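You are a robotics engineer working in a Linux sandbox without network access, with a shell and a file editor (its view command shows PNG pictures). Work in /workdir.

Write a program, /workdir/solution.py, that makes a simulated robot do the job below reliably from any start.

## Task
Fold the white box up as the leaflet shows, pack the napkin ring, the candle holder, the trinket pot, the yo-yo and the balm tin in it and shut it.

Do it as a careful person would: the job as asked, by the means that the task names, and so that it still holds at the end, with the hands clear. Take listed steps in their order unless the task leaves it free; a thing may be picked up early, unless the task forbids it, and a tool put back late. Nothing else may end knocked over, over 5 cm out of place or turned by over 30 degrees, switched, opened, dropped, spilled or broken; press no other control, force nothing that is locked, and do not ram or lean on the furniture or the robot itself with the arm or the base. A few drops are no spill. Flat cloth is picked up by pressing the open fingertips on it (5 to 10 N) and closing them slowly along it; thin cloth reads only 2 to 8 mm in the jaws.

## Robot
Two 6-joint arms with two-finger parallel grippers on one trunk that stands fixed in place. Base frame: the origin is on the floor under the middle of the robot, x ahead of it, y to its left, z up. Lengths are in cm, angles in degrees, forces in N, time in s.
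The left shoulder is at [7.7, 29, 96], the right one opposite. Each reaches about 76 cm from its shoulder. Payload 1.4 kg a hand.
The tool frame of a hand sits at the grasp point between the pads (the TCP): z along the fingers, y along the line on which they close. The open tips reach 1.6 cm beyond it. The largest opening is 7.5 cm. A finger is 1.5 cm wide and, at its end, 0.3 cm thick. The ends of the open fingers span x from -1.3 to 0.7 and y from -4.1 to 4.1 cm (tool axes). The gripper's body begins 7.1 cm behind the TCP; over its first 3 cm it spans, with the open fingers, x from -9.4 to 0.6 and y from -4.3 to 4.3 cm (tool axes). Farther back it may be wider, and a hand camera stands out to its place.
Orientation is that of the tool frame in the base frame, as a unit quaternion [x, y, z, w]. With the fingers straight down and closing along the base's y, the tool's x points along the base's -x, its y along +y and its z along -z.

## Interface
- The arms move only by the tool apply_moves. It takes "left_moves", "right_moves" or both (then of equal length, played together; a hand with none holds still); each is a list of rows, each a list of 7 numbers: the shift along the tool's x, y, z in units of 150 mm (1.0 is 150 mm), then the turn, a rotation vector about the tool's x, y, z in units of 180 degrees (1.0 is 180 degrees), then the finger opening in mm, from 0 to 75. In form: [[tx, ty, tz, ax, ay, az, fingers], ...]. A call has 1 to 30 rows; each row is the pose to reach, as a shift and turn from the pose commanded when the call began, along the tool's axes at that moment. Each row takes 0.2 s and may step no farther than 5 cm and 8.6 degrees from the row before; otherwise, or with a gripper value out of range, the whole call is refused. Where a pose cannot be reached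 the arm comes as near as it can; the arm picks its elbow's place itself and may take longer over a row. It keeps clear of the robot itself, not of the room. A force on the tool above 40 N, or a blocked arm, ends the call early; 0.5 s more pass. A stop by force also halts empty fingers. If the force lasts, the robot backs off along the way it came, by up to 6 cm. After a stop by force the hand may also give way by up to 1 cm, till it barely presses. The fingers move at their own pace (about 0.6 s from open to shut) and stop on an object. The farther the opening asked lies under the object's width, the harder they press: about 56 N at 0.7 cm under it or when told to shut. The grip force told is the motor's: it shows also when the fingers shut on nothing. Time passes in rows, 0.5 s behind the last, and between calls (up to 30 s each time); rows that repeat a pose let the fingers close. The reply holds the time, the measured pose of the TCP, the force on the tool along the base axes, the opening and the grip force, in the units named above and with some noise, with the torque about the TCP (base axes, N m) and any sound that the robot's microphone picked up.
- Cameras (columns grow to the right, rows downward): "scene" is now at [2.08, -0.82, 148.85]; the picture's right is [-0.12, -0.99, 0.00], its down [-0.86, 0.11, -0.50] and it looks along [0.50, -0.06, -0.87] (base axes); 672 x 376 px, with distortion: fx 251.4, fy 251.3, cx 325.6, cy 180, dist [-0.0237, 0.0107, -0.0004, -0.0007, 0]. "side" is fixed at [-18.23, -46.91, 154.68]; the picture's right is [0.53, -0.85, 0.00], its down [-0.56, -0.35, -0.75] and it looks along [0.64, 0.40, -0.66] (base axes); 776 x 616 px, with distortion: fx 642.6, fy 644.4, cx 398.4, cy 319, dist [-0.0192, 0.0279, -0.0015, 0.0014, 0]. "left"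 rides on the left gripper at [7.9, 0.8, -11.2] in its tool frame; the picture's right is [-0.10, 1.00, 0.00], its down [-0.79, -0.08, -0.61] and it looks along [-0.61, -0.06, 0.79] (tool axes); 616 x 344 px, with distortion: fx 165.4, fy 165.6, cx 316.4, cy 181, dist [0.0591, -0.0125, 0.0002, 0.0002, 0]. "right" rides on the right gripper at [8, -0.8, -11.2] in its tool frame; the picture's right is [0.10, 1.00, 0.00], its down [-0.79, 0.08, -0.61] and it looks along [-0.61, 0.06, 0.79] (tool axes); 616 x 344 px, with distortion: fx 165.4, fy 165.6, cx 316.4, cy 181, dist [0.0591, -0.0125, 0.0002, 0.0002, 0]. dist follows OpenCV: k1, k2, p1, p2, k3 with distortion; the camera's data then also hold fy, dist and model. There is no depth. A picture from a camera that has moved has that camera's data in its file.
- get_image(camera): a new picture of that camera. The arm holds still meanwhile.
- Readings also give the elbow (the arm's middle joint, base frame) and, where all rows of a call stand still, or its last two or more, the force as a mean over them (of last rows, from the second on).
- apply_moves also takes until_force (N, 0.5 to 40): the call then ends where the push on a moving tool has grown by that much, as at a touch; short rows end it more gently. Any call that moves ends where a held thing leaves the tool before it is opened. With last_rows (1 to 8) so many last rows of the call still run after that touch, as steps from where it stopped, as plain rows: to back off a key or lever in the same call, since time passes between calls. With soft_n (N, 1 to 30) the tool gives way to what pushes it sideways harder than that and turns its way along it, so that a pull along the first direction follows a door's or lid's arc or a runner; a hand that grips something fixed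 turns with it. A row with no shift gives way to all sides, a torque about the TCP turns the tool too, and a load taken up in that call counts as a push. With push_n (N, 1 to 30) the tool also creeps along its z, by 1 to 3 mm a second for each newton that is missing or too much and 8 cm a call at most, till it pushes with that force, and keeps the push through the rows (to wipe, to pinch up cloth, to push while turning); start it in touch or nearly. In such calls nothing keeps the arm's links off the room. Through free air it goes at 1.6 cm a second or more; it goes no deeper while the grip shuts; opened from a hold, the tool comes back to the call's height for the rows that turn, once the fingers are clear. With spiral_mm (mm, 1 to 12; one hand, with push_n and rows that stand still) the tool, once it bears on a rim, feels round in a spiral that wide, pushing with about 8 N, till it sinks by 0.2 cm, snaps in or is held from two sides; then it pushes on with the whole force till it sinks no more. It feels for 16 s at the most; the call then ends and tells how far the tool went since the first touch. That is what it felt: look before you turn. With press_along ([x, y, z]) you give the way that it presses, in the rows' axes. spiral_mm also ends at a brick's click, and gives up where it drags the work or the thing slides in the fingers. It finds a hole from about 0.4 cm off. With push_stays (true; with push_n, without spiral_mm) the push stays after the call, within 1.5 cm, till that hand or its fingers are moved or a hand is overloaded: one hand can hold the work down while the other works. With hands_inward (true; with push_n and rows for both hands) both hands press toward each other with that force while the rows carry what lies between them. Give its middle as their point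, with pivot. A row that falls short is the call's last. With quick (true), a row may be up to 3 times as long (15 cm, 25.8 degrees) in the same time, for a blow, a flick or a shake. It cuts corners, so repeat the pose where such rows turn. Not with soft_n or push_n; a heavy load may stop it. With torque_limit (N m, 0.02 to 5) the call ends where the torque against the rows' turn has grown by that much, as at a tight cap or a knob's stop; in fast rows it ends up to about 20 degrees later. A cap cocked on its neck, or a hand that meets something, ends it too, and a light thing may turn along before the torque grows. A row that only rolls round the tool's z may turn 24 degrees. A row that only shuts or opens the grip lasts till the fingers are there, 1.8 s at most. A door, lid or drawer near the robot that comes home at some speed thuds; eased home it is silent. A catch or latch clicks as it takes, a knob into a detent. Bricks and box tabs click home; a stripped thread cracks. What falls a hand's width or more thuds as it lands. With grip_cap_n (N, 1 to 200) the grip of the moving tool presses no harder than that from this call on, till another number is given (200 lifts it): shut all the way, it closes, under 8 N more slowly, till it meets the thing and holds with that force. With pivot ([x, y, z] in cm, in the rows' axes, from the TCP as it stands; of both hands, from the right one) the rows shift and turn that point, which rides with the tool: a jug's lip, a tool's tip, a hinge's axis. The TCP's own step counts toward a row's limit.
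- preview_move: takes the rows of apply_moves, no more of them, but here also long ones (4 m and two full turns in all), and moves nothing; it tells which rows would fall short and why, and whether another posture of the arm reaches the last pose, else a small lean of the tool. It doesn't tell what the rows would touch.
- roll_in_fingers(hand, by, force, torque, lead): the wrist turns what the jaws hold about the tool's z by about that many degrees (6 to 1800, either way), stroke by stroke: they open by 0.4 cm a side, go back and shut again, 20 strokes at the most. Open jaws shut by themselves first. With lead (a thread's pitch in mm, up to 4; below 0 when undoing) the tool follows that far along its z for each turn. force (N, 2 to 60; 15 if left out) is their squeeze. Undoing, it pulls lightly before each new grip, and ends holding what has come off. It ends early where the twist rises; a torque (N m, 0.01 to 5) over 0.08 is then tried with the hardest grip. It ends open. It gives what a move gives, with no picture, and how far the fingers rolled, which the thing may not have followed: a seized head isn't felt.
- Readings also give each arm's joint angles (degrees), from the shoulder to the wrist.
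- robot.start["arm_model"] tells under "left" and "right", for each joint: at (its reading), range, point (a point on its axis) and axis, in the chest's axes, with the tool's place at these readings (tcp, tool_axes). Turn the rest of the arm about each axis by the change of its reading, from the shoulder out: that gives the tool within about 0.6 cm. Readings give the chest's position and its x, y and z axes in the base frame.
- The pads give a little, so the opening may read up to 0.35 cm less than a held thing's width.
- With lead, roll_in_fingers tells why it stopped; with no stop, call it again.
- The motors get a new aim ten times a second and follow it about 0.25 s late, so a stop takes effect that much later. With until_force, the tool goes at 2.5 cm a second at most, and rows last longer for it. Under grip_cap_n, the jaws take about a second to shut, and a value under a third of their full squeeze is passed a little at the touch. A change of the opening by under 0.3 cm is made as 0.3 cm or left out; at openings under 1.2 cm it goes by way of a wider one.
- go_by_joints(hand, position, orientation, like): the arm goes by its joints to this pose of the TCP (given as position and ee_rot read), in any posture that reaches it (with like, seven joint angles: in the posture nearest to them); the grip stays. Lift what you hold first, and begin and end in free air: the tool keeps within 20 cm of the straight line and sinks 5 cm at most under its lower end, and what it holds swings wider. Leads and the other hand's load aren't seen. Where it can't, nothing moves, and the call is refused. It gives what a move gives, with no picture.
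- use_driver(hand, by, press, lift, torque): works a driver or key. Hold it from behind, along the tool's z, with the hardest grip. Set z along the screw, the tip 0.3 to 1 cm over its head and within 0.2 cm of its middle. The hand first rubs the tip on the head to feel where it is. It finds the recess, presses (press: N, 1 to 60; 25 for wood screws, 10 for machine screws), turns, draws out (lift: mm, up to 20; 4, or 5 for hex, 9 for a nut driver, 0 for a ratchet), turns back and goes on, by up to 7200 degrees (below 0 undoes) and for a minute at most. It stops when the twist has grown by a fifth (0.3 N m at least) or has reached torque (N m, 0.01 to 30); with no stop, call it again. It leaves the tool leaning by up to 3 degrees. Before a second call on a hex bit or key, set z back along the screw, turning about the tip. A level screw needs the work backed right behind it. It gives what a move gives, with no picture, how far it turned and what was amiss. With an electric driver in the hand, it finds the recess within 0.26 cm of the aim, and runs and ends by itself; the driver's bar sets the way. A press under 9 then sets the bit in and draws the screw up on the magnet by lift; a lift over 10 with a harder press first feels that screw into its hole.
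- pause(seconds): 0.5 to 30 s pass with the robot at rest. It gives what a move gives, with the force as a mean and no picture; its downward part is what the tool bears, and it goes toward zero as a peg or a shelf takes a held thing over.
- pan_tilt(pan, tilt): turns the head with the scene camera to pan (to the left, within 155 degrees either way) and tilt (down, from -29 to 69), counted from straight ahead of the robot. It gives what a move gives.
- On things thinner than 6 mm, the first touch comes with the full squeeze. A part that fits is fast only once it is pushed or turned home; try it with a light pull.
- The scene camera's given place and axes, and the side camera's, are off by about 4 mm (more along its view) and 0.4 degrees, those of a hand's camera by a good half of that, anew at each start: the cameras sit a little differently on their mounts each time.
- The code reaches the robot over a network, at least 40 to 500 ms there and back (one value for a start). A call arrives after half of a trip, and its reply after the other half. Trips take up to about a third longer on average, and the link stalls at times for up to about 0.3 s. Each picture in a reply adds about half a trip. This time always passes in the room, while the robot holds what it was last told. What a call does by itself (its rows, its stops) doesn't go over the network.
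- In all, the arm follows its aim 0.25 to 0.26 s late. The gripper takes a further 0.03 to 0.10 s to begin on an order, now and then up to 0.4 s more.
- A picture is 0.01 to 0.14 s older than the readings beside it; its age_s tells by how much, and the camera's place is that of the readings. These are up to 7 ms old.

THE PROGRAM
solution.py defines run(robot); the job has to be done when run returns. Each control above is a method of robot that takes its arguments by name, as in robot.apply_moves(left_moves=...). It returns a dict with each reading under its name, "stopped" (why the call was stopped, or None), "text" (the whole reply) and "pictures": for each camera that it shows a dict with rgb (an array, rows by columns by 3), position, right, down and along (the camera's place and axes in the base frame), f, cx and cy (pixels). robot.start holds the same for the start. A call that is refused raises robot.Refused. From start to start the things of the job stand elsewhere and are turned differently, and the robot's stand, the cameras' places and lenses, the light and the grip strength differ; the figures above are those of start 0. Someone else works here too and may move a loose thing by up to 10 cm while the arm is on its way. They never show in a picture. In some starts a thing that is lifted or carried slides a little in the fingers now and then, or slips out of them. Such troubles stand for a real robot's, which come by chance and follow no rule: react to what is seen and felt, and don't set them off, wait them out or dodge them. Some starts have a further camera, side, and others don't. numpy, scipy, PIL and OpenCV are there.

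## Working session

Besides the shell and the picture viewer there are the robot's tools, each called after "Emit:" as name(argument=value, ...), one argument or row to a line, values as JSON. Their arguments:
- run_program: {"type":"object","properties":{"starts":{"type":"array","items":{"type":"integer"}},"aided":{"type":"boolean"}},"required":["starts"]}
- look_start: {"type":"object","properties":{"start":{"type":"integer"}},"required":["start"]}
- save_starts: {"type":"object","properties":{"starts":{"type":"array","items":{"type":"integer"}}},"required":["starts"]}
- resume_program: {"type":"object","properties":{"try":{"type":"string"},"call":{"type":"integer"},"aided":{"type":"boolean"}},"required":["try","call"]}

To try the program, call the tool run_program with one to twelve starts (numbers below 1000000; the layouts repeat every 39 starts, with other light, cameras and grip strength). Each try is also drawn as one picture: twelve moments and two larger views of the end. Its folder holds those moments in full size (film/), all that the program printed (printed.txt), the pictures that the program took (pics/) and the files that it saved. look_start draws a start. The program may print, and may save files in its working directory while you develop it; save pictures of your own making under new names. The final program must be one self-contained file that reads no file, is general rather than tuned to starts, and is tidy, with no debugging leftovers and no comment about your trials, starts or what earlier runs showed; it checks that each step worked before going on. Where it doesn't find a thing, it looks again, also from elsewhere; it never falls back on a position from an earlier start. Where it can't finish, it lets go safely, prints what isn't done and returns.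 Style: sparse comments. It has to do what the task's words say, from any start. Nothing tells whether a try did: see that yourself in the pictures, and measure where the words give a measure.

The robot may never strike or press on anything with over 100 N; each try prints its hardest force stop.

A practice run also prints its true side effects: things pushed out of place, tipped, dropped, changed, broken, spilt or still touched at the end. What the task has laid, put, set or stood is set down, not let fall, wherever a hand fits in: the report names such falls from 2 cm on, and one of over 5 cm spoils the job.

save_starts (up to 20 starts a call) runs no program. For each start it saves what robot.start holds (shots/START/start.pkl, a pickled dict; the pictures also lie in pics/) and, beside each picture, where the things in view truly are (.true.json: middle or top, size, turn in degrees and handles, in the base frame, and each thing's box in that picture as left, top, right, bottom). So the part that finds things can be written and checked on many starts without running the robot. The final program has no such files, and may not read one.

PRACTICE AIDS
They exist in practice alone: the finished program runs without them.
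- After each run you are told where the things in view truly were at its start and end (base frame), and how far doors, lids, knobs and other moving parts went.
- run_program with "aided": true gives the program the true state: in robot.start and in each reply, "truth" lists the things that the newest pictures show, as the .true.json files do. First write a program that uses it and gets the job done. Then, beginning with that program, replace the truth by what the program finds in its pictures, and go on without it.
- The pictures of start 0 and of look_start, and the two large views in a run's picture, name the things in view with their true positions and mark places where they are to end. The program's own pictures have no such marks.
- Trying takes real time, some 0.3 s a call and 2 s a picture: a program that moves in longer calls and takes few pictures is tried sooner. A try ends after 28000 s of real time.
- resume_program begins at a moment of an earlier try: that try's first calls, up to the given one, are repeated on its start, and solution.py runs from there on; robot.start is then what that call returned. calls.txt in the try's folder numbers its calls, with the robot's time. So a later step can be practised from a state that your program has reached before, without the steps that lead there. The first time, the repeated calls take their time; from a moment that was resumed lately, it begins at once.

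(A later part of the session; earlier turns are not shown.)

View /workdir/v/a.png

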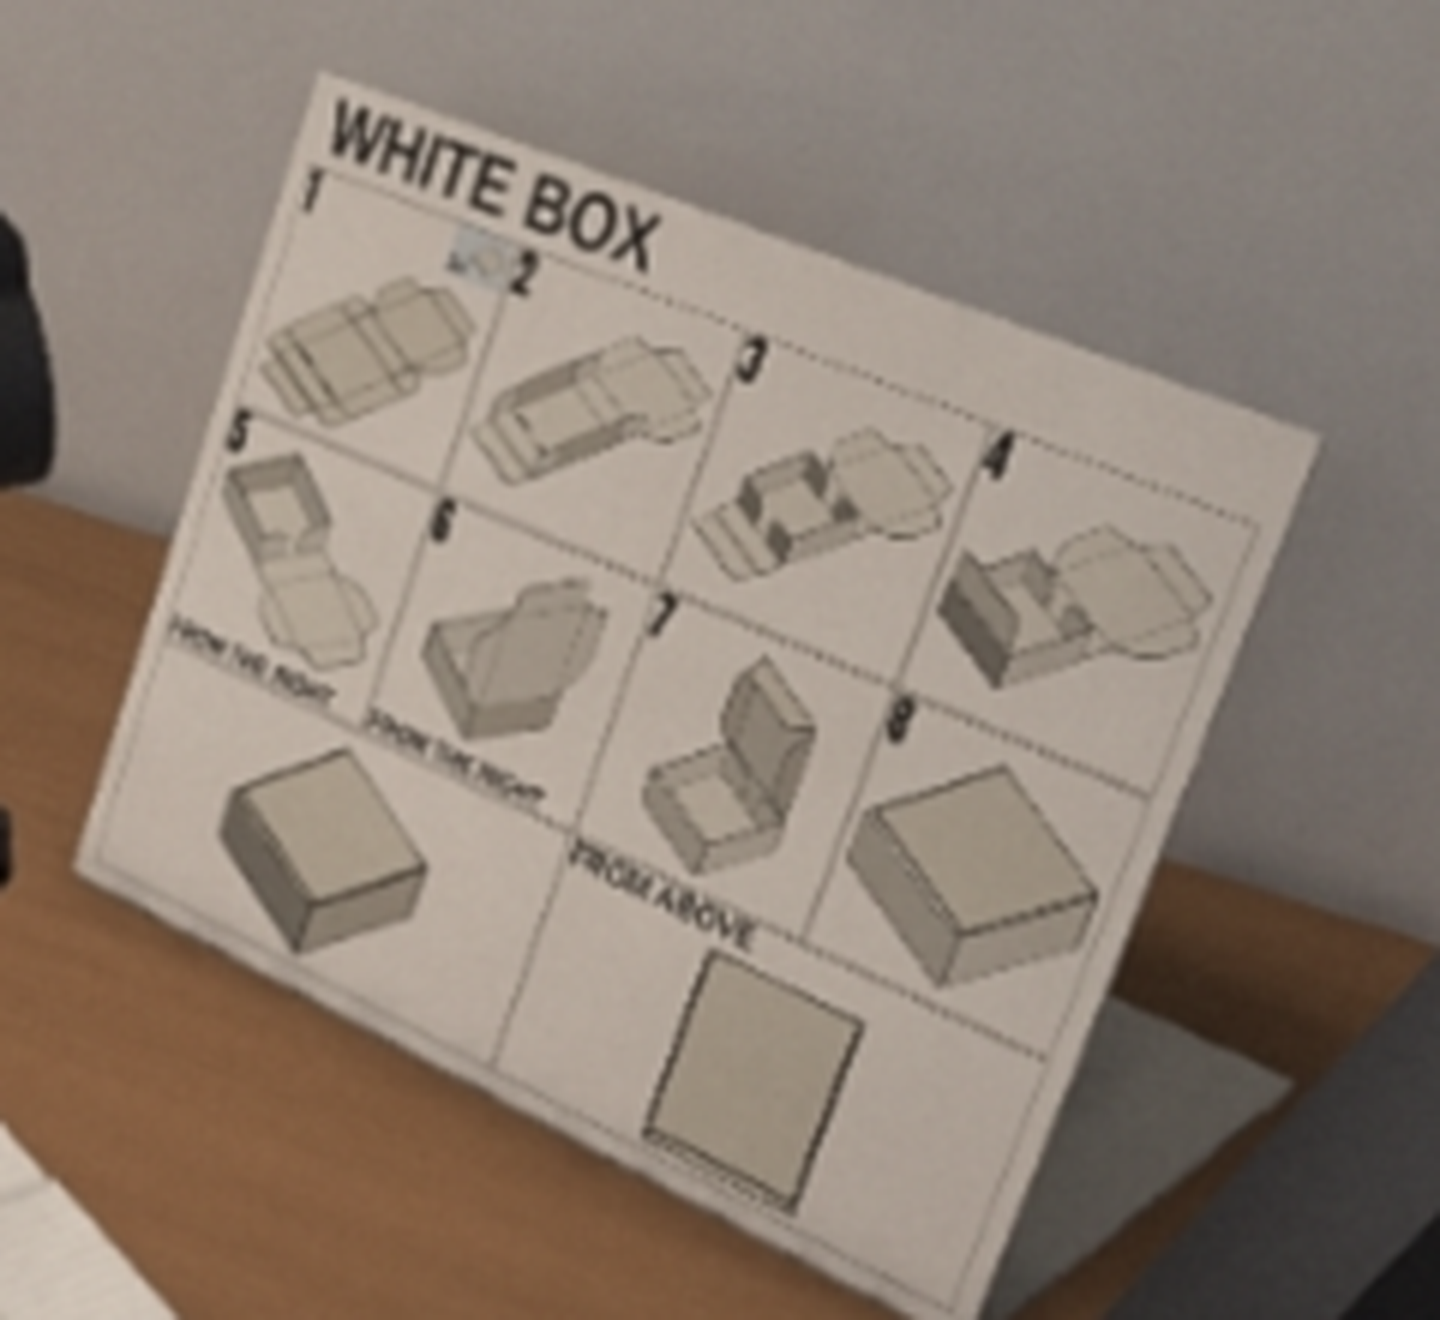

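View /workdir/v/b.png

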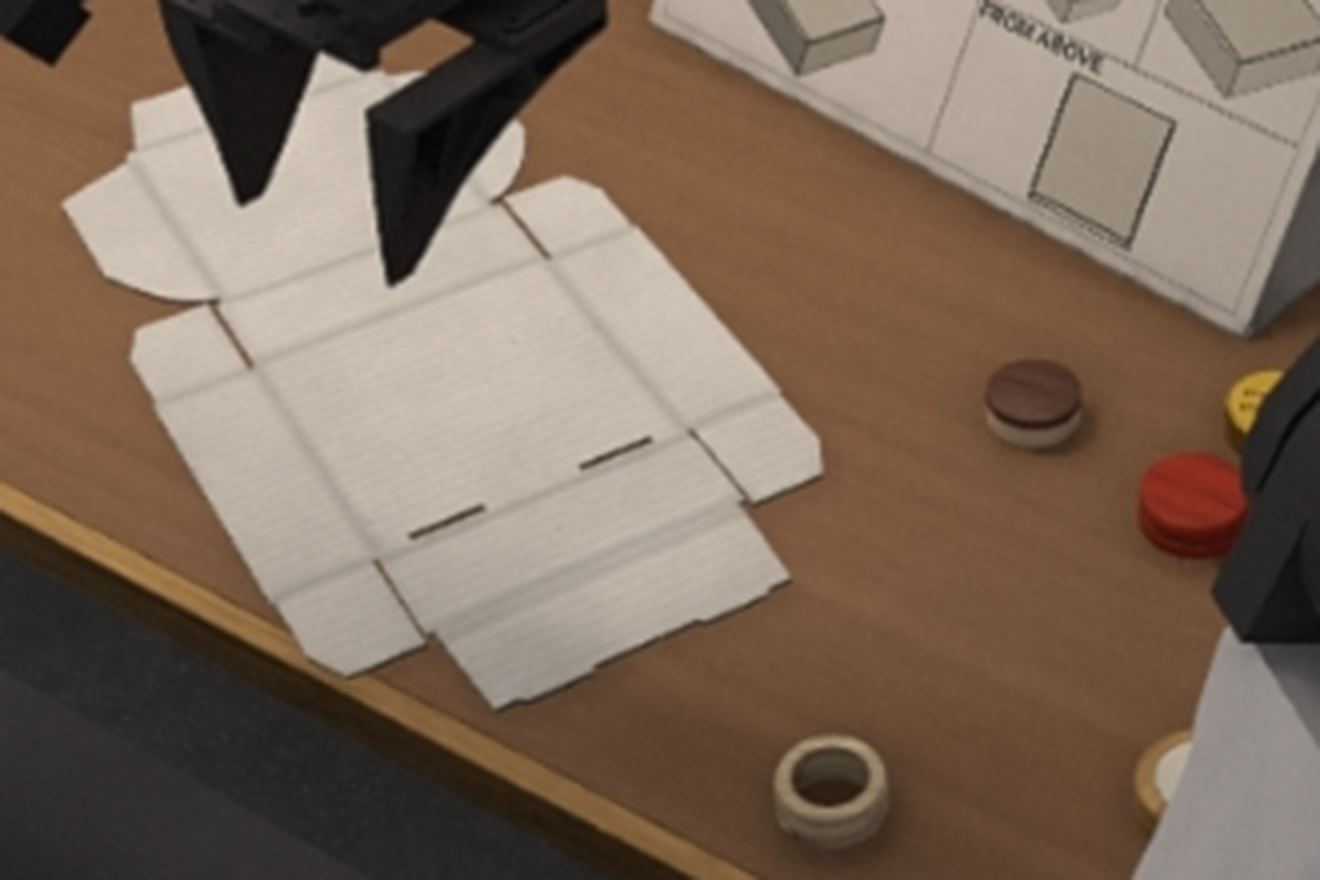

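View /workdir/v/c.png

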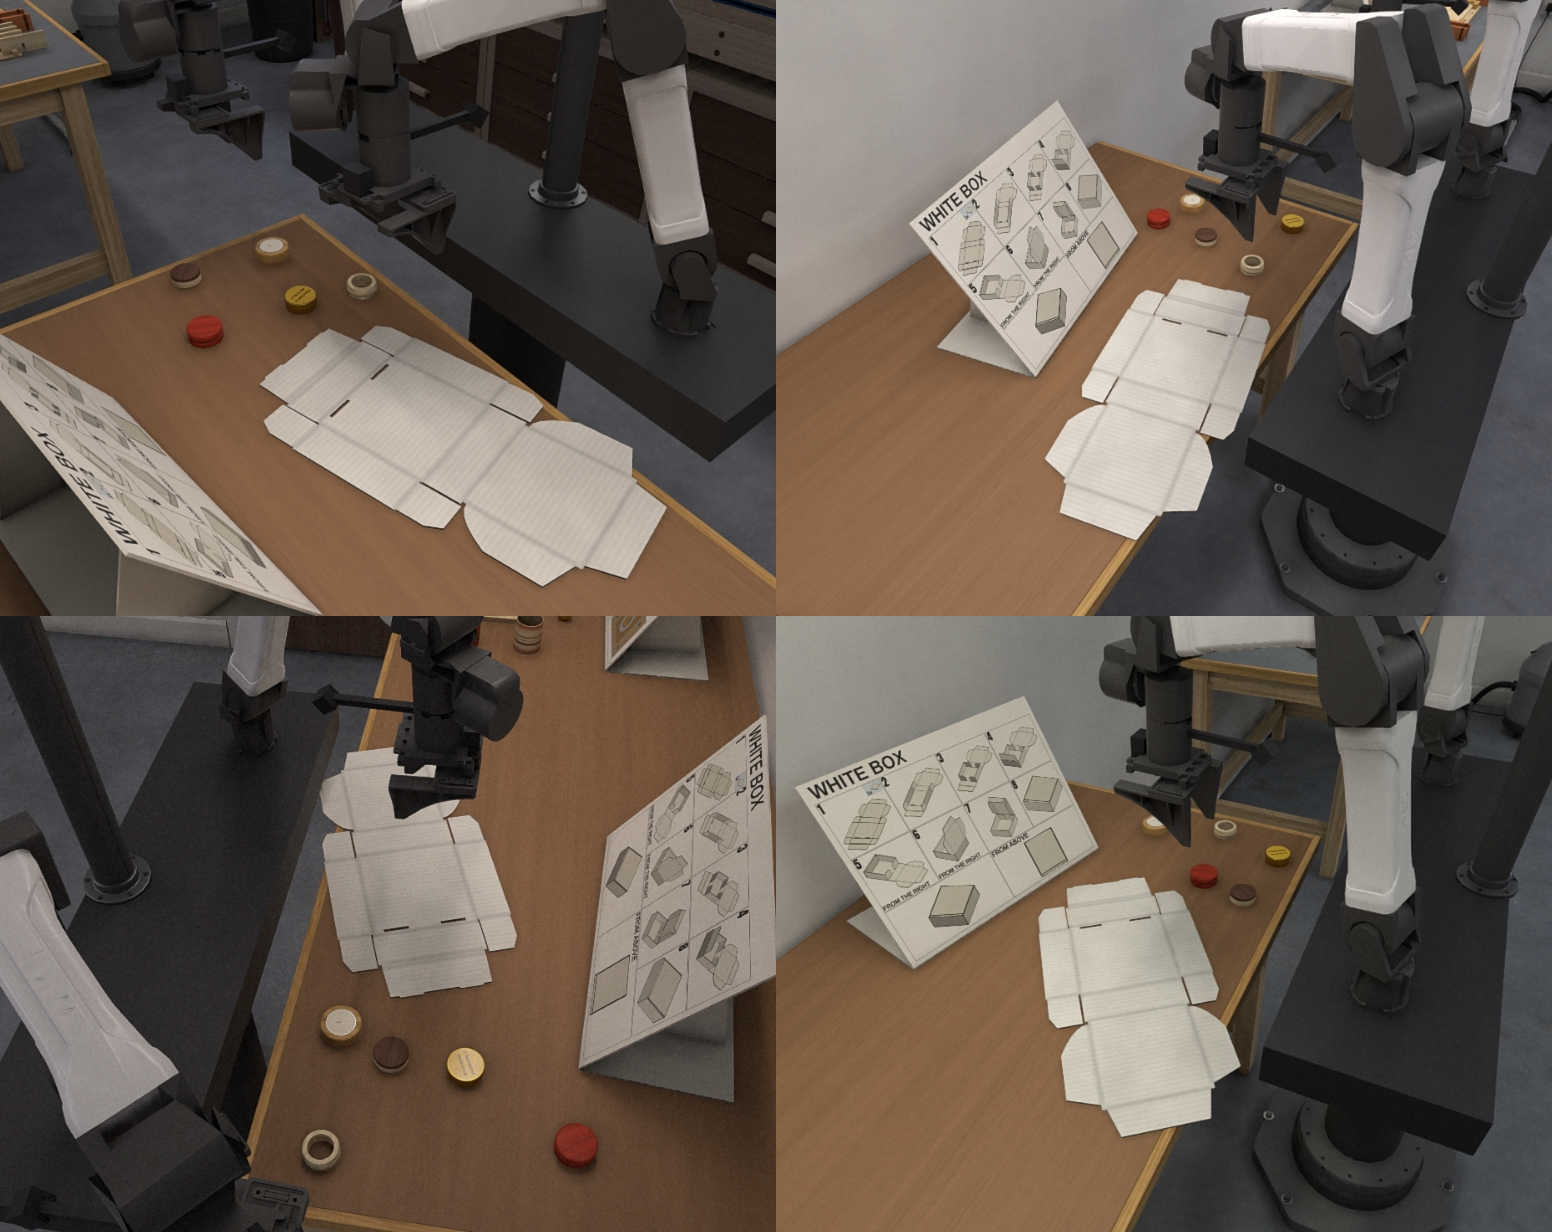

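```bash
cd /workdir; cat > tr.py <<'E'
import json,pickle,numpy as np
def truth(s):
    T={}
    for c in ['scene','left','right','side']:
        try: d=json.load(open(f'shots/{s}/pics/000_{c}.true.json'))
        except: continue
        for t in d['things']: T.setdefault(t['name'],t)
    return T
def start(s): return pickle.load(open(f'shots/{s}/start.pkl','rb'))
E
python3 -c "
from tr import *
names=set()
for s in range(39):
    T=truth(s); names|=set(T); st=start(s)
    b=T['white box']; i=T.get('white box inside')
    print(s,b['centre'],b['size'],b['yaw'],i['size'],'|',[ (T[n]['centre'][:2],T[n]['size'][1:]) if n in T else None for n in ['napkin ring','candle holder','trinket pot','yo-yo','balm tin']], st['chest position'], list(st['pictures']))
print(names)
"; python3 -c "import mujoco; print(mujoco.__version__)"; ls /usr/local/lib/python3.13/site-packages 2>/dev/null | head -50
```

```text
0 [45.8, 22.2, 74.1] [15.3, 15.8, 0.3] -25.0 [12.6, 12.1] | [([34.7, -6.4], [4.6, 2.0]), ([42.4, -19.1], [5.4, 2.1]), ([59.0, -1.2], [4.4, 2.2]), ([56.8, -10.9], [5.0, 2.2]), ([64.0, -11.3], [4.8, 1.9])] [0.01, -0.0, 95.98] ['scene', 'right', 'left', 'side']
1 [35.0, 13.1, 74.1] [15.3, 15.8, 0.3] 16.0 [12.6, 12.1] | [([24.3, -11.2], [4.6, 2.0]), ([30.1, -27.7], [5.4, 2.1]), ([44.1, -30.1], [4.4, 2.2]), ([48.0, -16.0], [5.0, 2.2]), ([33.4, -14.1], [4.8, 1.9])] [0.01, 0.01, 96.0] ['scene', 'right', 'left', 'side']
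2 [36.1, 27.3, 74.1] [15.3, 15.8, 0.3] 12.0 [12.6, 12.1] | [([36.6, 0.2], [4.6, 2.0]), ([57.5, -11.9], [5.4, 2.1]), ([48.8, -3.0], [4.4, 2.2]), ([60.6, -3.1], [5.0, 2.2]), ([35.6, -16.8], [4.8, 1.9])] [-0.01, 0.0, 96.0] ['scene', 'right', 'left', 'side']
3 [33.3, 14.7, 74.1] [15.3, 15.8, 0.3] 20.0 [12.6, 12.1] | [([28.3, -28.2], [4.6, 2.0]), ([27.3, -11.1], [5.4, 2.1]), ([34.4, -14.3], [4.4, 2.2]), ([58.0, -23.0], [5.0, 2.2]), ([44.0, -14.6], [4.8, 1.9])] [0.0, 0.0, 96.0] ['scene', 'right', 'left', 'side']
4 [44.5, 25.3, 74.1] [15.3, 15.8, 0.3] 37.0 [12.6, 12.1] | [([41.9, -13.8], [4.6, 2.0]), ([55.2, -9.6], [5.4, 2.1]), ([31.6, 4.7], [4.4, 2.2]), ([39.9, 2.4], [5.0, 2.2]), ([29.6, -9.2], [4.8, 1.9])] [-0.0, -0.01, 96.0] ['scene', 'right', 'left', 'side']
5 [45.5, 24.2, 74.1] [15.3, 15.8, 0.3] -16.0 [12.6, 12.1] | [([59.8, 0.5], [4.6, 2.0]), ([48.1, -11.8], [5.4, 2.1]), ([36.4, -3.1], [4.4, 2.2]), ([47.8, 0.9], [5.0, 2.2]), ([58.9, -11.1], [4.8, 1.9])] [0.0, 0.0, 96.01] ['scene', 'right', 'left', 'side']
6 [47.4, 9.2, 74.1] [15.3, 15.8, 0.3] 6.0 [12.6, 12.1] | [([52.7, -15.7], [4.6, 2.0]), ([41.9, -25.7], [5.4, 2.1]), ([35.4, -35.4], [4.4, 2.2]), ([62.5, -33.1], [5.0, 2.2]), ([66.1, -22.9], [4.8, 1.9])] [0.01, -0.0, 96.02] ['scene', 'right', 'left', 'side']
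7 [41.5, 28.0, 74.1] [15.3, 15.8, 0.3] 7.0 [12.6, 12.1] | [([66.0, -5.6], [4.6, 2.0]), ([55.2, -9.5], [5.4, 2.1]), ([41.6, 1.4], [4.4, 2.2]), ([35.3, -10.7], [5.0, 2.2]), ([43.6, -6.9], [4.8, 1.9])] [-0.0, 0.01, 95.99] ['scene', 'right', 'left', 'side']
8 [50.2, 13.8, 74.1] [15.3, 15.8, 0.3] 1.0 [12.6, 12.1] | [([50.6, -25.4], [4.6, 2.0]), ([55.2, -18.0], [5.4, 2.1]), ([39.5, -21.0], [4.4, 2.2]), ([33.3, -9.4], [5.0, 2.2]), ([48.1, -14.7], [4.8, 1.9])] [-0.02, 0.0, 96.02] ['scene', 'right', 'left', 'side']
9 [40.1, 24.6, 74.1] [15.3, 15.8, 0.3] -8.0 [12.6, 12.1] | [([24.3, -12.4], [4.6, 2.0]), ([41.1, 0.3], [5.4, 2.1]), ([35.6, -12.3], [4.4, 2.2]), ([27.7, 3.0], [5.0, 2.2]), ([45.0, -10.8], [4.8, 1.9])] [-0.01, -0.0, 96.0] ['scene', 'right', 'left', 'side']
10 [46.2, 25.7, 74.1] [15.3, 15.8, 0.3] 13.0 [12.6, 12.1] | [([45.8, -4.9], [4.6, 2.0]), ([33.1, -6.5], [5.4, 2.1]), ([45.7, -13.3], [4.4, 2.2]), ([59.7, 0.7], [5.0, 2.2]), ([54.9, -11.8], [4.8, 1.9])] [0.0, -0.01, 96.0] ['scene', 'right', 'left', 'side']
11 [39.6, 16.5, 74.1] [15.3, 15.8, 0.3] -30.0 [12.6, 12.1] | [([45.8, -22.6], [4.6, 2.0]), ([29.2, -15.4], [5.4, 2.1]), ([35.6, -24.1], [4.4, 2.2]), ([50.0, -12.5], [5.0, 2.2]), ([31.3, -7.0], [4.8, 1.9])] [0.01, 0.0, 96.0] ['scene', 'right', 'left', 'side']
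12 [33.8, 33.7, 74.1] [15.3, 15.8, 0.3] 33.0 [12.6, 12.1] | [([46.0, -10.2], [4.6, 2.0]), ([45.9, 1.9], [5.4, 2.1]), ([22.9, 7.9], [4.4, 2.2]), ([36.3, -10.1], [5.0, 2.2]), ([56.2, -1.2], [4.8, 1.9])] [-0.01, 0.0, 95.99] ['scene', 'right', 'left', 'side']
13 [38.9, 32.3, 74.1] [15.3, 15.8, 0.3] 13.0 [12.6, 12.1] | [([60.7, 4.5], [4.6, 2.0]), ([62.7, -11.9], [5.4, 2.1]), ([30.2, -10.4], [4.4, 2.2]), ([43.7, 2.7], [5.0, 2.2]), ([42.3, -18.4], [4.8, 1.9])] [0.02, 0.02, 96.01] ['scene', 'right', 'left', 'side']
14 [50.3, 19.4, 74.1] [15.3, 15.8, 0.3] 8.0 [12.6, 12.1] | [([61.0, -18.7], [4.6, 2.0]), ([41.1, -8.7], [5.4, 2.1]), ([55.6, -6.6], [4.4, 2.2]), ([35.9, 1.2], [5.0, 2.2]), ([62.0, 4.1], [4.8, 1.9])] [-0.01, -0.0, 95.99] ['scene', 'right', 'left', 'side']
15 [37.4, 23.1, 74.1] [15.3, 15.8, 0.3] 3.0 [12.6, 12.1] | [([21.6, -7.1], [4.6, 2.0]), ([20.7, -24.4], [5.4, 2.1]), ([50.8, -7.1], [4.4, 2.2]), ([32.3, -2.0], [5.0, 2.2]), ([34.9, -18.7], [4.8, 1.9])] [0.02, 0.0, 96.01] ['scene', 'right', 'left', 'side']
16 [38.7, 12.3, 74.1] [15.3, 15.8, 0.3] 34.0 [12.6, 12.1] | [([41.2, -27.9], [4.6, 2.0]), ([48.4, -14.5], [5.4, 2.1]), ([28.3, -7.6], [4.4, 2.2]), ([59.2, -11.1], [5.0, 2.2]), ([35.5, -13.6], [4.8, 1.9])] [-0.0, 0.01, 96.01] ['scene', 'right', 'left', 'side']
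17 [50.7, 19.2, 74.1] [15.3, 15.8, 0.3] -11.0 [12.6, 12.1] | [([49.5, -8.1], [4.6, 2.0]), ([62.2, -20.7], [5.4, 2.1]), ([37.5, -11.6], [4.4, 2.2]), ([46.6, -16.7], [5.0, 2.2]), ([63.4, -1.6], [4.8, 1.9])] [0.0, -0.0, 95.98] ['scene', 'right', 'left', 'side']
18 [43.2, 14.3, 74.1] [15.3, 15.8, 0.3] 0.0 [12.6, 12.1] | [([43.9, -11.1], [4.6, 2.0]), ([39.9, -19.8], [5.4, 2.1]), ([32.2, -21.1], [4.4, 2.2]), ([50.5, -20.5], [5.0, 2.2]), ([53.4, -11.1], [4.8, 1.9])] [-0.0, 0.01, 96.01] ['scene', 'right', 'left', 'side']
19 [49.7, 16.1, 74.1] [15.3, 15.8, 0.3] 8.0 [12.6, 12.1] | [([60.4, -8.0], [4.6, 2.0]), ([51.2, -10.5], [5.4, 2.1]), ([36.2, -8.3], [4.4, 2.2]), ([40.3, -18.6], [5.0, 2.2]), ([65.1, -16.7], [4.8, 1.9])] [-0.0, 0.0, 95.99] ['scene', 'right', 'left', 'side']
20 [51.7, 9.2, 74.1] [15.3, 15.8, 0.3] 19.0 [12.6, 12.1] | [([35.5, -16.5], [4.6, 2.0]), ([37.5, -25.0], [5.4, 2.1]), ([47.7, -22.6], [4.4, 2.2]), ([37.3, -8.2], [5.0, 2.2]), ([60.9, -17.9], [4.8, 1.9])] [0.02, 0.01, 95.99] ['scene', 'right', 'left', 'side']
21 [36.3, 14.7, 74.1] [15.3, 15.8, 0.3] 39.0 [12.6, 12.1] | [([22.3, -16.3], [4.6, 2.0]), ([21.5, -6.8], [5.4, 2.1]), ([19.8, 3.0], [4.4, 2.2]), ([50.1, -10.5], [5.0, 2.2]), ([34.2, -8.6], [4.8, 1.9])] [-0.0, -0.0, 96.0] ['scene', 'right', 'left', 'side']
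22 [43.5, 17.8, 74.1] [15.3, 15.8, 0.3] 34.0 [12.6, 12.1] | [([32.3, -8.5], [4.6, 2.0]), ([28.0, -20.9], [5.4, 2.1]), ([46.2, -21.7], [4.4, 2.2]), ([31.8, -1.0], [5.0, 2.2]), ([47.4, -12.4], [4.8, 1.9])] [0.01, -0.0, 95.99] ['scene', 'right', 'left', 'side']
23 [43.7, 20.6, 74.2] [15.3, 15.8, 0.3] -16.0 [12.6, 12.1] | [([40.7, -20.5], [4.6, 2.0]), ([57.5, -6.5], [5.4, 2.1]), ([36.9, 0.9], [4.4, 2.2]), ([60.4, 7.4], [5.0, 2.2]), ([52.0, -23.0], [4.8, 1.9])] [0.0, 0.0, 96.0] ['scene', 'right', 'left', 'side']
24 [48.0, 15.1, 74.1] [15.3, 15.8, 0.3] 3.0 [12.6, 12.1] | [([31.7, 1.1], [4.6, 2.0]), ([35.8, -12.3], [5.4, 2.1]), ([70.0, 12.7], [4.4, 2.2]), ([69.1, -5.1], [5.0, 2.2]), ([47.0, -9.4], [4.8, 1.9])] [-0.0, -0.01, 95.99] ['scene', 'right', 'left', 'side']
25 [40.9, 19.5, 74.1] [15.3, 15.8, 0.3] 10.0 [12.6, 12.1] | [([60.4, -11.8], [4.6, 2.0]), ([30.0, -29.4], [5.4, 2.1]), ([28.5, -7.1], [4.4, 2.2]), ([44.4, -4.1], [5.0, 2.2]), ([51.3, -14.9], [4.8, 1.9])] [-0.03, -0.0, 96.0] ['scene', 'right', 'left', 'side']
26 [48.1, 21.9, 74.1] [15.3, 15.8, 0.3] 24.0 [12.6, 12.1] | [([53.4, -2.9], [4.6, 2.0]), ([34.9, -24.7], [5.4, 2.1]), ([35.5, 2.3], [4.4, 2.2]), ([30.2, -6.3], [5.0, 2.2]), ([43.4, -12.3], [4.8, 1.9])] [-0.01, 0.0, 96.01] ['scene', 'right', 'left', 'side']
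27 [48.1, 20.1, 74.1] [15.3, 15.8, 0.3] -29.0 [12.6, 12.1] | [([52.6, -6.2], [4.6, 2.0]), ([31.9, -9.3], [5.4, 2.1]), ([32.9, 3.2], [4.4, 2.2]), ([38.7, -18.9], [5.0, 2.2]), ([52.6, -15.8], [4.8, 1.9])] [-0.0, 0.01, 95.98] ['scene', 'right', 'left', 'side']
28 [40.3, 21.9, 74.1] [15.3, 15.8, 0.3] 8.0 [12.6, 12.1] | [([40.8, -13.0], [4.6, 2.0]), ([39.6, -25.4], [5.4, 2.1]), ([32.2, -9.9], [4.4, 2.2]), ([55.7, -17.6], [5.0, 2.2]), ([47.3, -5.2], [4.8, 1.9])] [0.01, -0.0, 96.0] ['scene', 'right', 'left', 'side']
29 [46.4, 20.1, 74.1] [15.3, 15.8, 0.3] -1.0 [12.6, 12.1] | [([29.6, 2.2], [4.6, 2.0]), ([28.0, -18.0], [5.4, 2.1]), ([54.3, -15.4], [4.4, 2.2]), ([28.1, -5.8], [5.0, 2.2]), ([43.8, -11.6], [4.8, 1.9])] [0.0, 0.01, 96.01] ['scene', 'right', 'left', 'side']
30 [41.0, 31.3, 74.1] [15.3, 15.8, 0.3] -14.0 [12.6, 12.1] | [([34.5, 0.0], [4.6, 2.0]), ([55.1, 3.8], [5.4, 2.1]), ([45.8, 2.7], [4.4, 2.2]), ([61.5, -9.4], [5.0, 2.2]), ([32.7, -11.5], [4.8, 1.9])] [0.01, -0.0, 95.99] ['scene', 'right', 'left', 'side']
31 [42.3, 12.4, 74.1] [15.3, 15.8, 0.3] 7.0 [12.6, 12.1] | [([32.5, -11.8], [4.6, 2.0]), ([37.6, -21.9], [5.4, 2.1]), ([50.5, -12.4], [4.4, 2.2]), ([57.1, -24.5], [5.0, 2.2]), ([58.6, -11.4], [4.8, 1.9])] [-0.01, -0.0, 96.0] ['scene', 'right', 'left', 'side']
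32 [36.2, 30.1, 74.1] [15.3, 15.8, 0.3] 7.0 [12.6, 12.1] | [([25.4, 0.5], [4.6, 2.0]), ([33.5, -13.9], [5.4, 2.1]), ([46.0, 0.7], [4.4, 2.2]), ([59.0, -5.1], [5.0, 2.2]), ([34.3, -3.0], [4.8, 1.9])] [-0.01, 0.01, 96.01] ['scene', 'right', 'left', 'side']
33 [47.7, 28.8, 74.1] [15.3, 15.8, 0.3] 16.0 [12.6, 12.1] | [([37.1, -8.3], [4.6, 2.0]), ([34.0, -19.9], [5.4, 2.1]), ([33.1, 16.2], [4.4, 2.2]), ([51.3, -13.6], [5.0, 2.2]), ([45.2, -2.7], [4.8, 1.9])] [0.02, -0.01, 96.0] ['scene', 'right', 'left', 'side']
34 [44.3, 30.8, 74.1] [15.3, 15.8, 0.3] -1.0 [12.6, 12.1] | [([28.8, -3.5], [4.6, 2.0]), ([41.5, 3.2], [5.4, 2.1]), ([43.5, -12.8], [4.4, 2.2]), ([54.7, -2.9], [5.0, 2.2]), ([57.2, 7.7], [4.8, 1.9])] [-0.01, -0.01, 96.01] ['scene', 'right', 'left', 'side']
35 [41.3, 25.8, 74.1] [15.3, 15.8, 0.3] -33.0 [12.6, 12.1] | [([41.4, -11.1], [4.6, 2.0]), ([45.5, 0.9], [5.4, 2.1]), ([32.8, -0.2], [4.4, 2.2]), ([31.9, -14.7], [5.0, 2.2]), ([41.6, -24.9], [4.8, 1.9])] [-0.0, -0.02, 96.0] ['scene', 'right', 'left', 'side']
36 [39.5, 23.9, 74.1] [15.3, 15.8, 0.3] 10.0 [12.6, 12.1] | [([22.1, -7.5], [4.6, 2.0]), ([41.7, -16.4], [5.4, 2.1]), ([32.5, -6.2], [4.4, 2.2]), ([26.6, -20.5], [5.0, 2.2]), ([24.2, -0.2], [4.8, 1.9])] [0.01, -0.0, 96.01] ['scene', 'right', 'left', 'side']
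37 [47.1, 13.8, 74.1] [15.3, 15.8, 0.3] 4.0 [12.6, 12.1] | [([47.2, -18.6], [4.6, 2.0]), ([35.7, -10.3], [5.4, 2.1]), ([29.6, -0.3], [4.4, 2.2]), ([37.6, -20.2], [5.0, 2.2]), ([57.6, -13.5], [4.8, 1.9])] [-0.0, 0.0, 95.99] ['scene', 'right', 'left', 'side']
38 [35.4, 17.9, 74.1] [15.3, 15.8, 0.3] -13.0 [12.6, 12.1] | [([64.8, -15.3], [4.6, 2.0]), ([37.0, -22.6], [5.4, 2.1]), ([41.1, -13.1], [4.4, 2.2]), ([54.4, -7.4], [5.0, 2.2]), ([49.5, -22.1], [4.8, 1.9])] [0.01, 0.01, 95.98] ['scene', 'right', 'left', 'side']
{'yo-yo', 'white box left back ear', 'white box front wall', 'white box left side', 'white box right back ear', 'white box right side', 'white box left front ear', 'white box wall top', 'napkin ring', 'white box inner wall', 'white box back wall', 'white box lid', 'white box inside', 'white box right front ear', 'balm tin', 'white box left lid wing', 'trinket pot', 'white box', 'candle holder'}
3.10.0
```

```bash
cd /workdir; python3 -c "
from PIL import Image
for k,rng in enumerate([range(0,20),range(20,39)]):
    W=Image.new('RGB',(500*4,280*5))
    for j,i in enumerate(rng): W.paste(Image.open(f'shots/{i}/pics/000_scene.png').resize((500,280)),(500*(j%4),280*(j//4)))
    W.save(f'v/s{k}.png')
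"
```

```text
(no output)
```

View /workdir/v/s0.png

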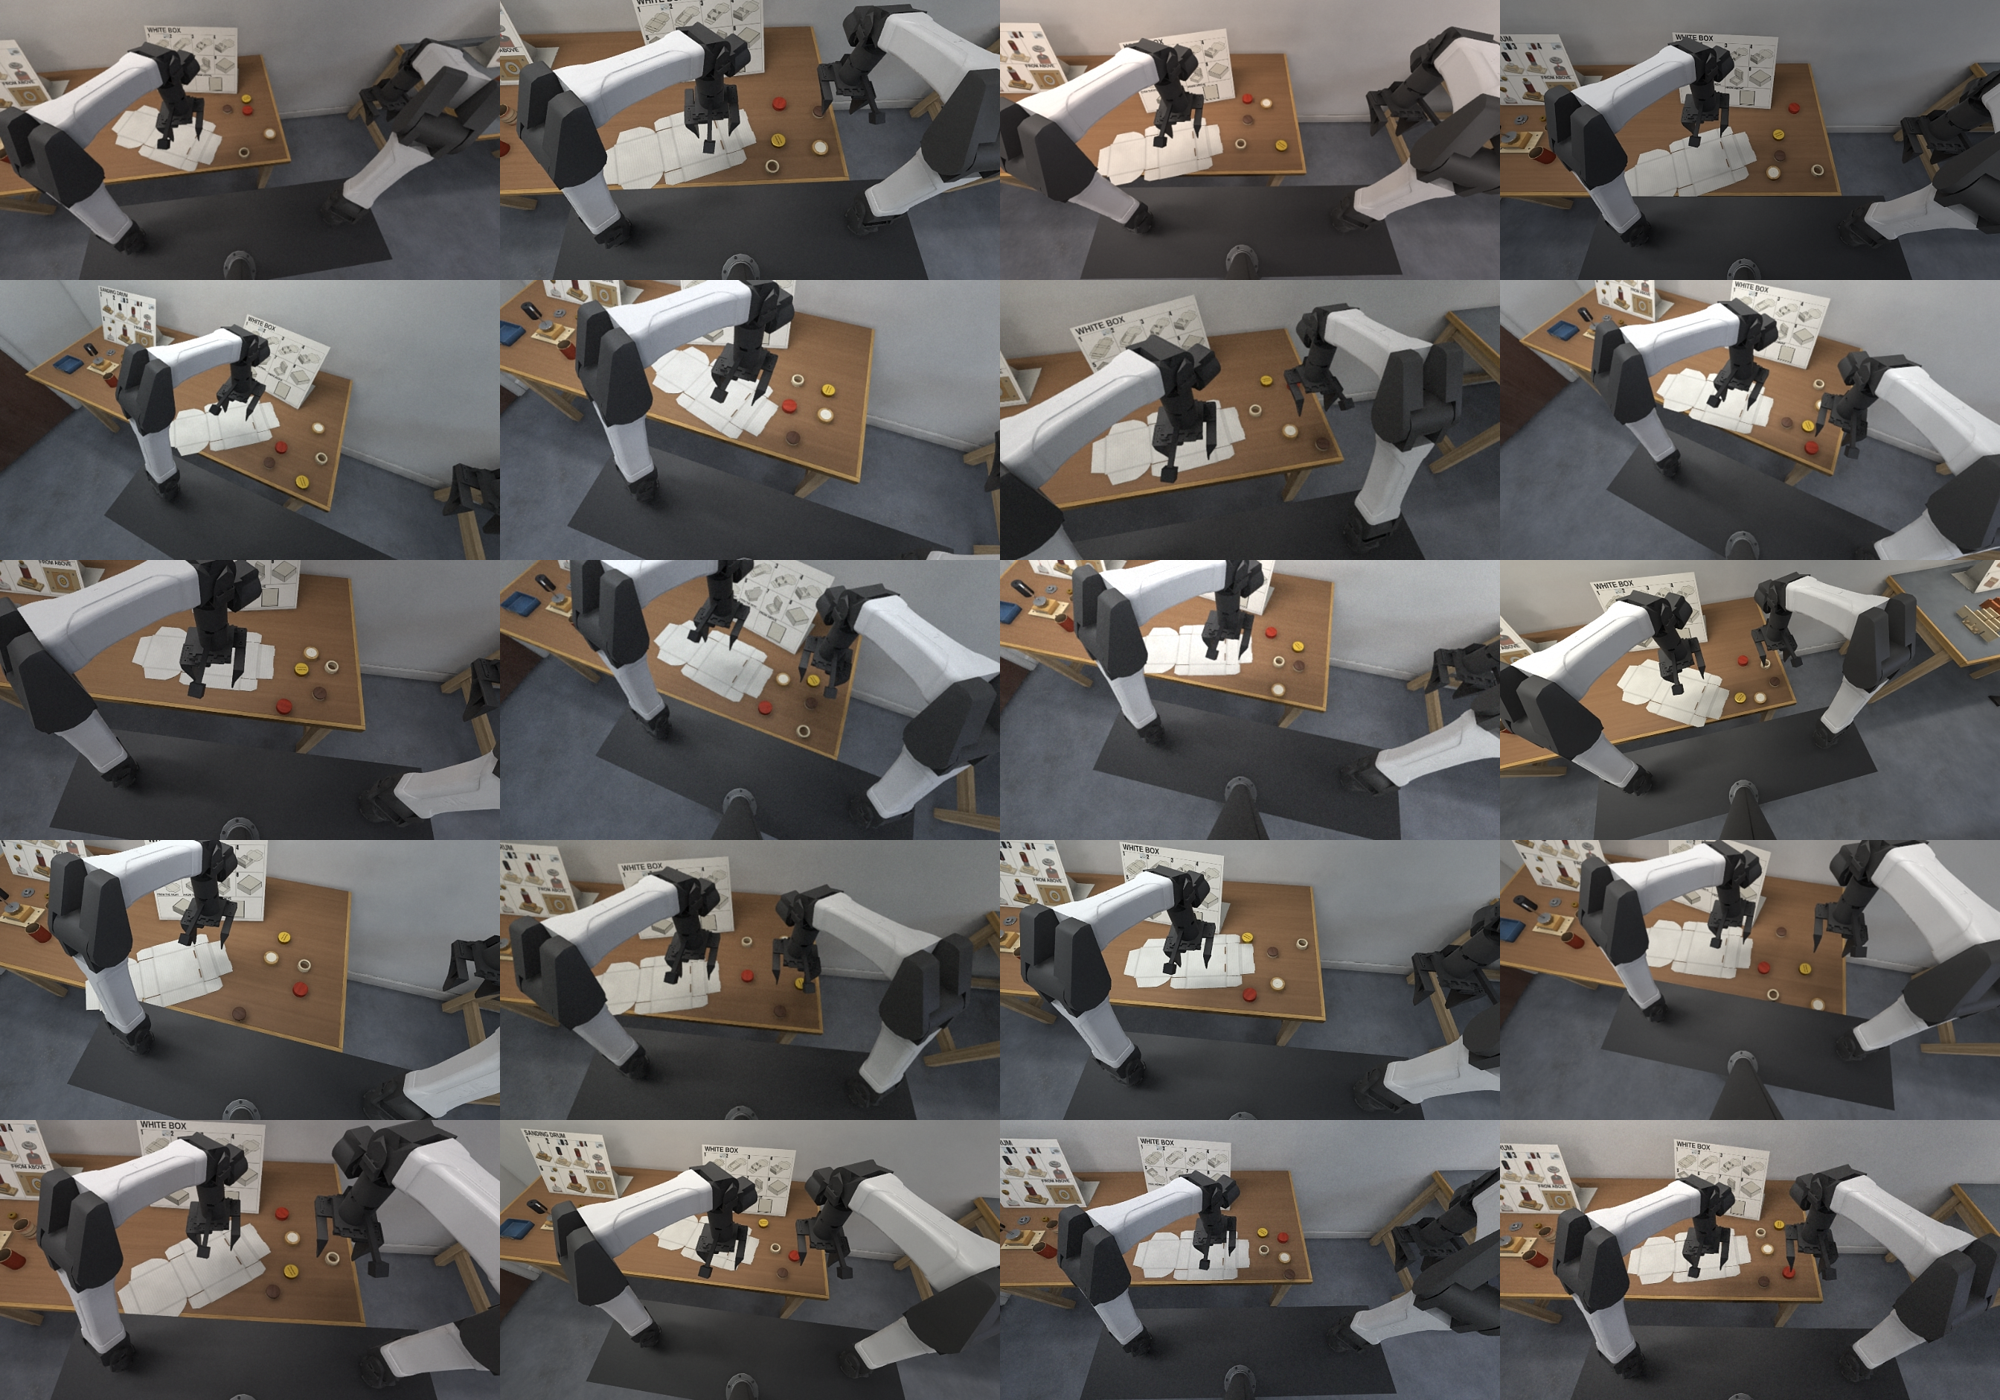

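```bash
cd /workdir; python3 -c "
from tr import *
from collections import defaultdict
A=defaultdict(list)
for s in range(39):
    T=truth(s); b=T['white box']
    if 'white box left side' not in T or 'white box front wall' not in T or 'white box back wall' not in T: continue
    c=np.array(b['centre']); d=np.array(T['white box back wall']['centre'])-np.array(T['white box front wall']['centre'])
    a=np.arctan2(d[1],d[0])-np.pi/2
    R=np.array([[np.cos(a),-np.sin(a),0],[np.sin(a),np.cos(a),0],[0,0,1]])
    for n,t in T.items():
        if n.startswith('white box') :
            for k in ['centre','pivot','top']:
                if k in t: A[n,k].append(R.T@(np.array(t[k])-c))
            if 'handles' in t: A[n,'h'].append(R.T@(np.array(t['handles'][0])-c))
            if 'axis' in t: A[n,'axis'].append(R.T@(np.array(t['axis'])))
            if 'now' in t: A[n,'now'].append([t['now']]+t['shut_open'])
for k in sorted(A): print(k,len(A[k]),np.round(np.mean(A[k],0),2),np.round(np.std(A[k],0),2))
for n,t in truth(23).items(): print(t)
"
```

```text
('white box', 'centre') 39 [0. 0. 0.] [0. 0. 0.]
('white box back wall', 'axis') 39 [ 1. -0.  0.] [0. 0. 0.]
('white box back wall', 'centre') 39 [-1.000e-02  1.048e+01  0.000e+00] [0.04 0.04 0.  ]
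('white box back wall', 'now') 39 [ 0. 90.  0.] [0. 0. 0.]
('white box back wall', 'pivot') 39 [0.01 7.9  0.  ] [0.05 0.04 0.  ]
('white box front wall', 'axis') 39 [-1.  0.  0.] [0. 0. 0.]
('white box front wall', 'centre') 39 [-1.000e-02 -1.048e+01  0.000e+00] [0.04 0.04 0.  ]
('white box front wall', 'now') 39 [ 0. 90.  0.] [0. 0. 0.]
('white box front wall', 'pivot') 39 [ 0.   -7.91  0.  ] [0.05 0.03 0.  ]
('white box inner wall', 'axis') 38 [-1.  0.  0.] [0. 0. 0.]
('white box inner wall', 'centre') 38 [  0.   -16.22  -0.  ] [0.05 0.04 0.02]
('white box inner wall', 'h') 38 [ 1.000e-02 -1.791e+01 -0.000e+00] [0.05 0.03 0.02]
('white box inner wall', 'now') 38 [ 0. 90.  0.] [0. 0. 0.]
('white box inner wall', 'pivot') 38 [  0.   -13.69  -0.  ] [0.06 0.03 0.02]
('white box inside', 'top') 39 [0.   0.17 0.2 ] [0.04 0.04 0.02]
('white box left back ear', 'axis') 38 [ 1. -0.  0.] [0. 0. 0.]
('white box left back ear', 'centre') 38 [-10.2   10.42  -0.  ] [0.05 0.05 0.02]
('white box left back ear', 'h') 38 [-9.18 12.61 -0.  ] [0.05 0.05 0.02]
('white box left back ear', 'now') 38 [ 0. 90.  0.] [0. 0. 0.]
('white box left back ear', 'pivot') 38 [-10.27   7.57   0.  ] [0.04 0.05 0.  ]
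('white box left front ear', 'axis') 39 [-1.  0.  0.] [0. 0. 0.]
('white box left front ear', 'centre') 39 [-10.21 -10.5    0.  ] [0.05 0.04 0.  ]
('white box left front ear', 'h') 39 [ -9.18 -12.78   0.  ] [0.05 0.05 0.  ]
('white box left front ear', 'now') 39 [ 0. 90.  0.] [0. 0. 0.]
('white box left front ear', 'pivot') 39 [-10.27  -7.57   0.  ] [0.05 0.05 0.  ]
('white box left lid wing', 'axis') 11 [0. 1. 0.] [0. 0. 0.]
('white box left lid wing', 'centre') 11 [-9.15 20.78  0.  ] [0.04 0.04 0.  ]
('white box left lid wing', 'h') 11 [-10.7   21.93   0.  ] [0.05 0.04 0.  ]
('white box left lid wing', 'now') 11 [ 0. 90.  0.] [0. 0. 0.]
('white box left lid wing', 'pivot') 11 [-7.2  20.43  0.  ] [0.04 0.05 0.  ]
('white box left side', 'axis') 39 [0. 1. 0.] [0. 0. 0.]
('white box left side', 'centre') 39 [-10.22  -0.     0.  ] [0.04 0.05 0.  ]
('white box left side', 'now') 39 [ 0. 90.  0.] [0. 0. 0.]
('white box left side', 'pivot') 39 [-7.66  0.01  0.  ] [0.05 0.04 0.  ]
('white box lid', 'axis') 7 [ 1. -0.  0.] [0. 0. 0.]
('white box lid', 'centre') 7 [1.00e-02 2.04e+01 0.00e+00] [0.04 0.03 0.  ]
('white box lid', 'now') 7 [ 0. 90.  0.] [0. 0. 0.]
('white box lid', 'pivot') 7 [1.000e-02 1.302e+01 0.000e+00] [0.04 0.03 0.  ]
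('white box right back ear', 'axis') 2 [ 1. -0.  0.] [0. 0. 0.]
('white box right back ear', 'centre') 2 [10.23 10.4   0.  ] [0.06 0.   0.  ]
('white box right back ear', 'h') 2 [ 9.82 12.58  0.  ] [0.   0.02 0.  ]
('white box right back ear', 'now') 2 [ 0. 90.  0.] [0. 0. 0.]
('white box right back ear', 'pivot') 2 [10.33  7.56  0.  ] [0.01 0.01 0.  ]
('white box right front ear', 'axis') 28 [-1. -0.  0.] [0. 0. 0.]
('white box right front ear', 'centre') 28 [ 10.2 -10.5   0. ] [0.04 0.04 0.  ]
('white box right front ear', 'h') 28 [  9.78 -12.77   0.  ] [0.06 0.04 0.  ]
('white box right front ear', 'now') 28 [ 0. 90.  0.] [0. 0. 0.]
('white box right front ear', 'pivot') 28 [10.28 -7.57  0.  ] [0.05 0.04 0.  ]
('white box right side', 'axis') 32 [ 0. -1.  0.] [0. 0. 0.]
('white box right side', 'centre') 32 [10.22  0.    0.  ] [0.05 0.04 0.  ]
('white box right side', 'now') 32 [ 0. 90.  0.] [0. 0. 0.]
('white box right side', 'pivot') 32 [ 7.65 -0.    0.  ] [0.04 0.04 0.  ]
('white box wall top', 'axis') 39 [-1.  0.  0.] [0. 0. 0.]
('white box wall top', 'centre') 39 [  0.   -13.37  -0.  ] [0.05 0.04 0.02]
('white box wall top', 'now') 39 [ 0. 90.  0.] [0. 0. 0.]
('white box wall top', 'pivot') 39 [-1.000e-02 -1.301e+01 -0.000e+00] [0.06 0.04 0.02]
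{'name': 'white box', 'centre': [43.7, 20.6, 74.2], 'size': [15.3, 15.8, 0.3], 'yaw': -16.0, 'tilt': 0, 'foot_top_z': [74.0, 74.3], 'box': [233, 160, 309, 222]}
{'name': 'napkin ring', 'centre': [40.7, -20.5, 75.0], 'size': [4.6, 4.6, 2.0], 'yaw': 1.0, 'tilt': 0, 'foot_top_z': [74.0, 76.0], 'box': [413, 204, 432, 222]}
{'name': 'white box inside', 'top': [43.7, 20.7, 74.3], 'size': [12.6, 12.1], 'yaw': -16.0}
{'name': 'candle holder', 'centre': [57.5, -6.5, 75.0], 'size': [5.4, 5.4, 2.1], 'yaw': 123.0, 'tilt': 0, 'foot_top_z': [74.0, 76.1], 'box': [362, 148, 381, 166]}
{'name': 'trinket pot', 'centre': [36.9, 0.9, 75.1], 'size': [4.4, 4.4, 2.2], 'yaw': 176.0, 'tilt': 1, 'foot_top_z': [74.0, 76.2], 'box': [332, 208, 349, 226]}
{'name': 'yo-yo', 'centre': [60.4, 7.4, 75.1], 'size': [5.0, 5.0, 2.2], 'yaw': -99.0, 'tilt': 0, 'foot_top_z': [74.0, 76.2], 'box': [317, 137, 334, 153]}
{'name': 'balm tin', 'centre': [52.0, -23.0, 74.9], 'size': [4.8, 4.8, 1.9], 'yaw': -37.0, 'tilt': 0, 'foot_top_z': [74.0, 75.9]}
{'name': 'white box left front ear', 'centre': [30.9, 13.4, 74.2], 'handles': [[31.3, 10.9, 74.2]], 'moves': 'turns', 'axis': [-0.96, 0.28, 0.0], 'pivot': [31.7, 16.2, 74.2], 'now': 0.0, 'shut_open': [90.0, 0.0], 'box': [275, 223, 304, 245]}
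{'name': 'white box inner wall', 'centre': [39.1, 5.0, 74.1], 'handles': [[38.6, 3.4, 74.1]], 'moves': 'turns', 'axis': [-0.96, 0.28, 0.0], 'pivot': [39.8, 7.4, 74.1], 'now': 0.0, 'shut_open': [90.0, 0.0], 'box': [306, 185, 343, 236]}
{'name': 'white box left side', 'centre': [33.9, 23.4, 74.2], 'moves': 'turns', 'axis': [0.28, 0.96, 0.0], 'pivot': [36.3, 22.7, 74.2], 'now': -0.0, 'shut_open': [90.0, 0.0], 'box': [224, 202, 284, 239]}
{'name': 'white box wall top', 'centre': [39.9, 7.7, 74.1], 'moves': 'turns', 'axis': [-0.96, 0.28, 0.0], 'pivot': [40.0, 8.1, 74.1], 'now': 0.0, 'shut_open': [90.0, 0.0], 'box': [303, 184, 327, 230]}
{'name': 'white box front wall', 'centre': [40.7, 10.5, 74.2], 'moves': 'turns', 'axis': [-0.96, 0.28, 0.0], 'pivot': [41.4, 13.0, 74.2], 'now': -0.0, 'shut_open': [90.0, 0.0], 'box': [285, 177, 326, 231]}
{'name': 'white box left back ear', 'centre': [36.8, 33.4, 74.1], 'handles': [[38.4, 35.2, 74.1]], 'moves': 'turns', 'axis': [0.96, -0.28, 0.0], 'pivot': [36.0, 30.7, 74.2], 'now': 0.0, 'shut_open': [90.0, 0.0], 'box': [209, 196, 234, 217]}
{'name': 'white box right front ear', 'centre': [50.5, 7.6, 74.2], 'handles': [[49.5, 5.5, 74.2]], 'moves': 'turns', 'axis': [-0.96, 0.28, 0.0], 'pivot': [51.4, 10.4, 74.2], 'now': -0.0, 'shut_open': [90.0, 0.0], 'box': [309, 164, 333, 183]}
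{'name': 'white box back wall', 'centre': [46.6, 30.6, 74.2], 'moves': 'turns', 'axis': [0.96, -0.28, 0.0], 'pivot': [45.9, 28.1, 74.2], 'now': 0.0, 'shut_open': [90.0, 0.0], 'box': [217, 155, 261, 202]}
{'name': 'white box right side', 'centre': [53.5, 17.7, 74.2], 'moves': 'turns', 'axis': [-0.28, -0.96, 0.0], 'pivot': [51.0, 18.4, 74.2], 'now': -0.0, 'shut_open': [90.0, 0.0], 'box': [262, 148, 315, 177]}
```

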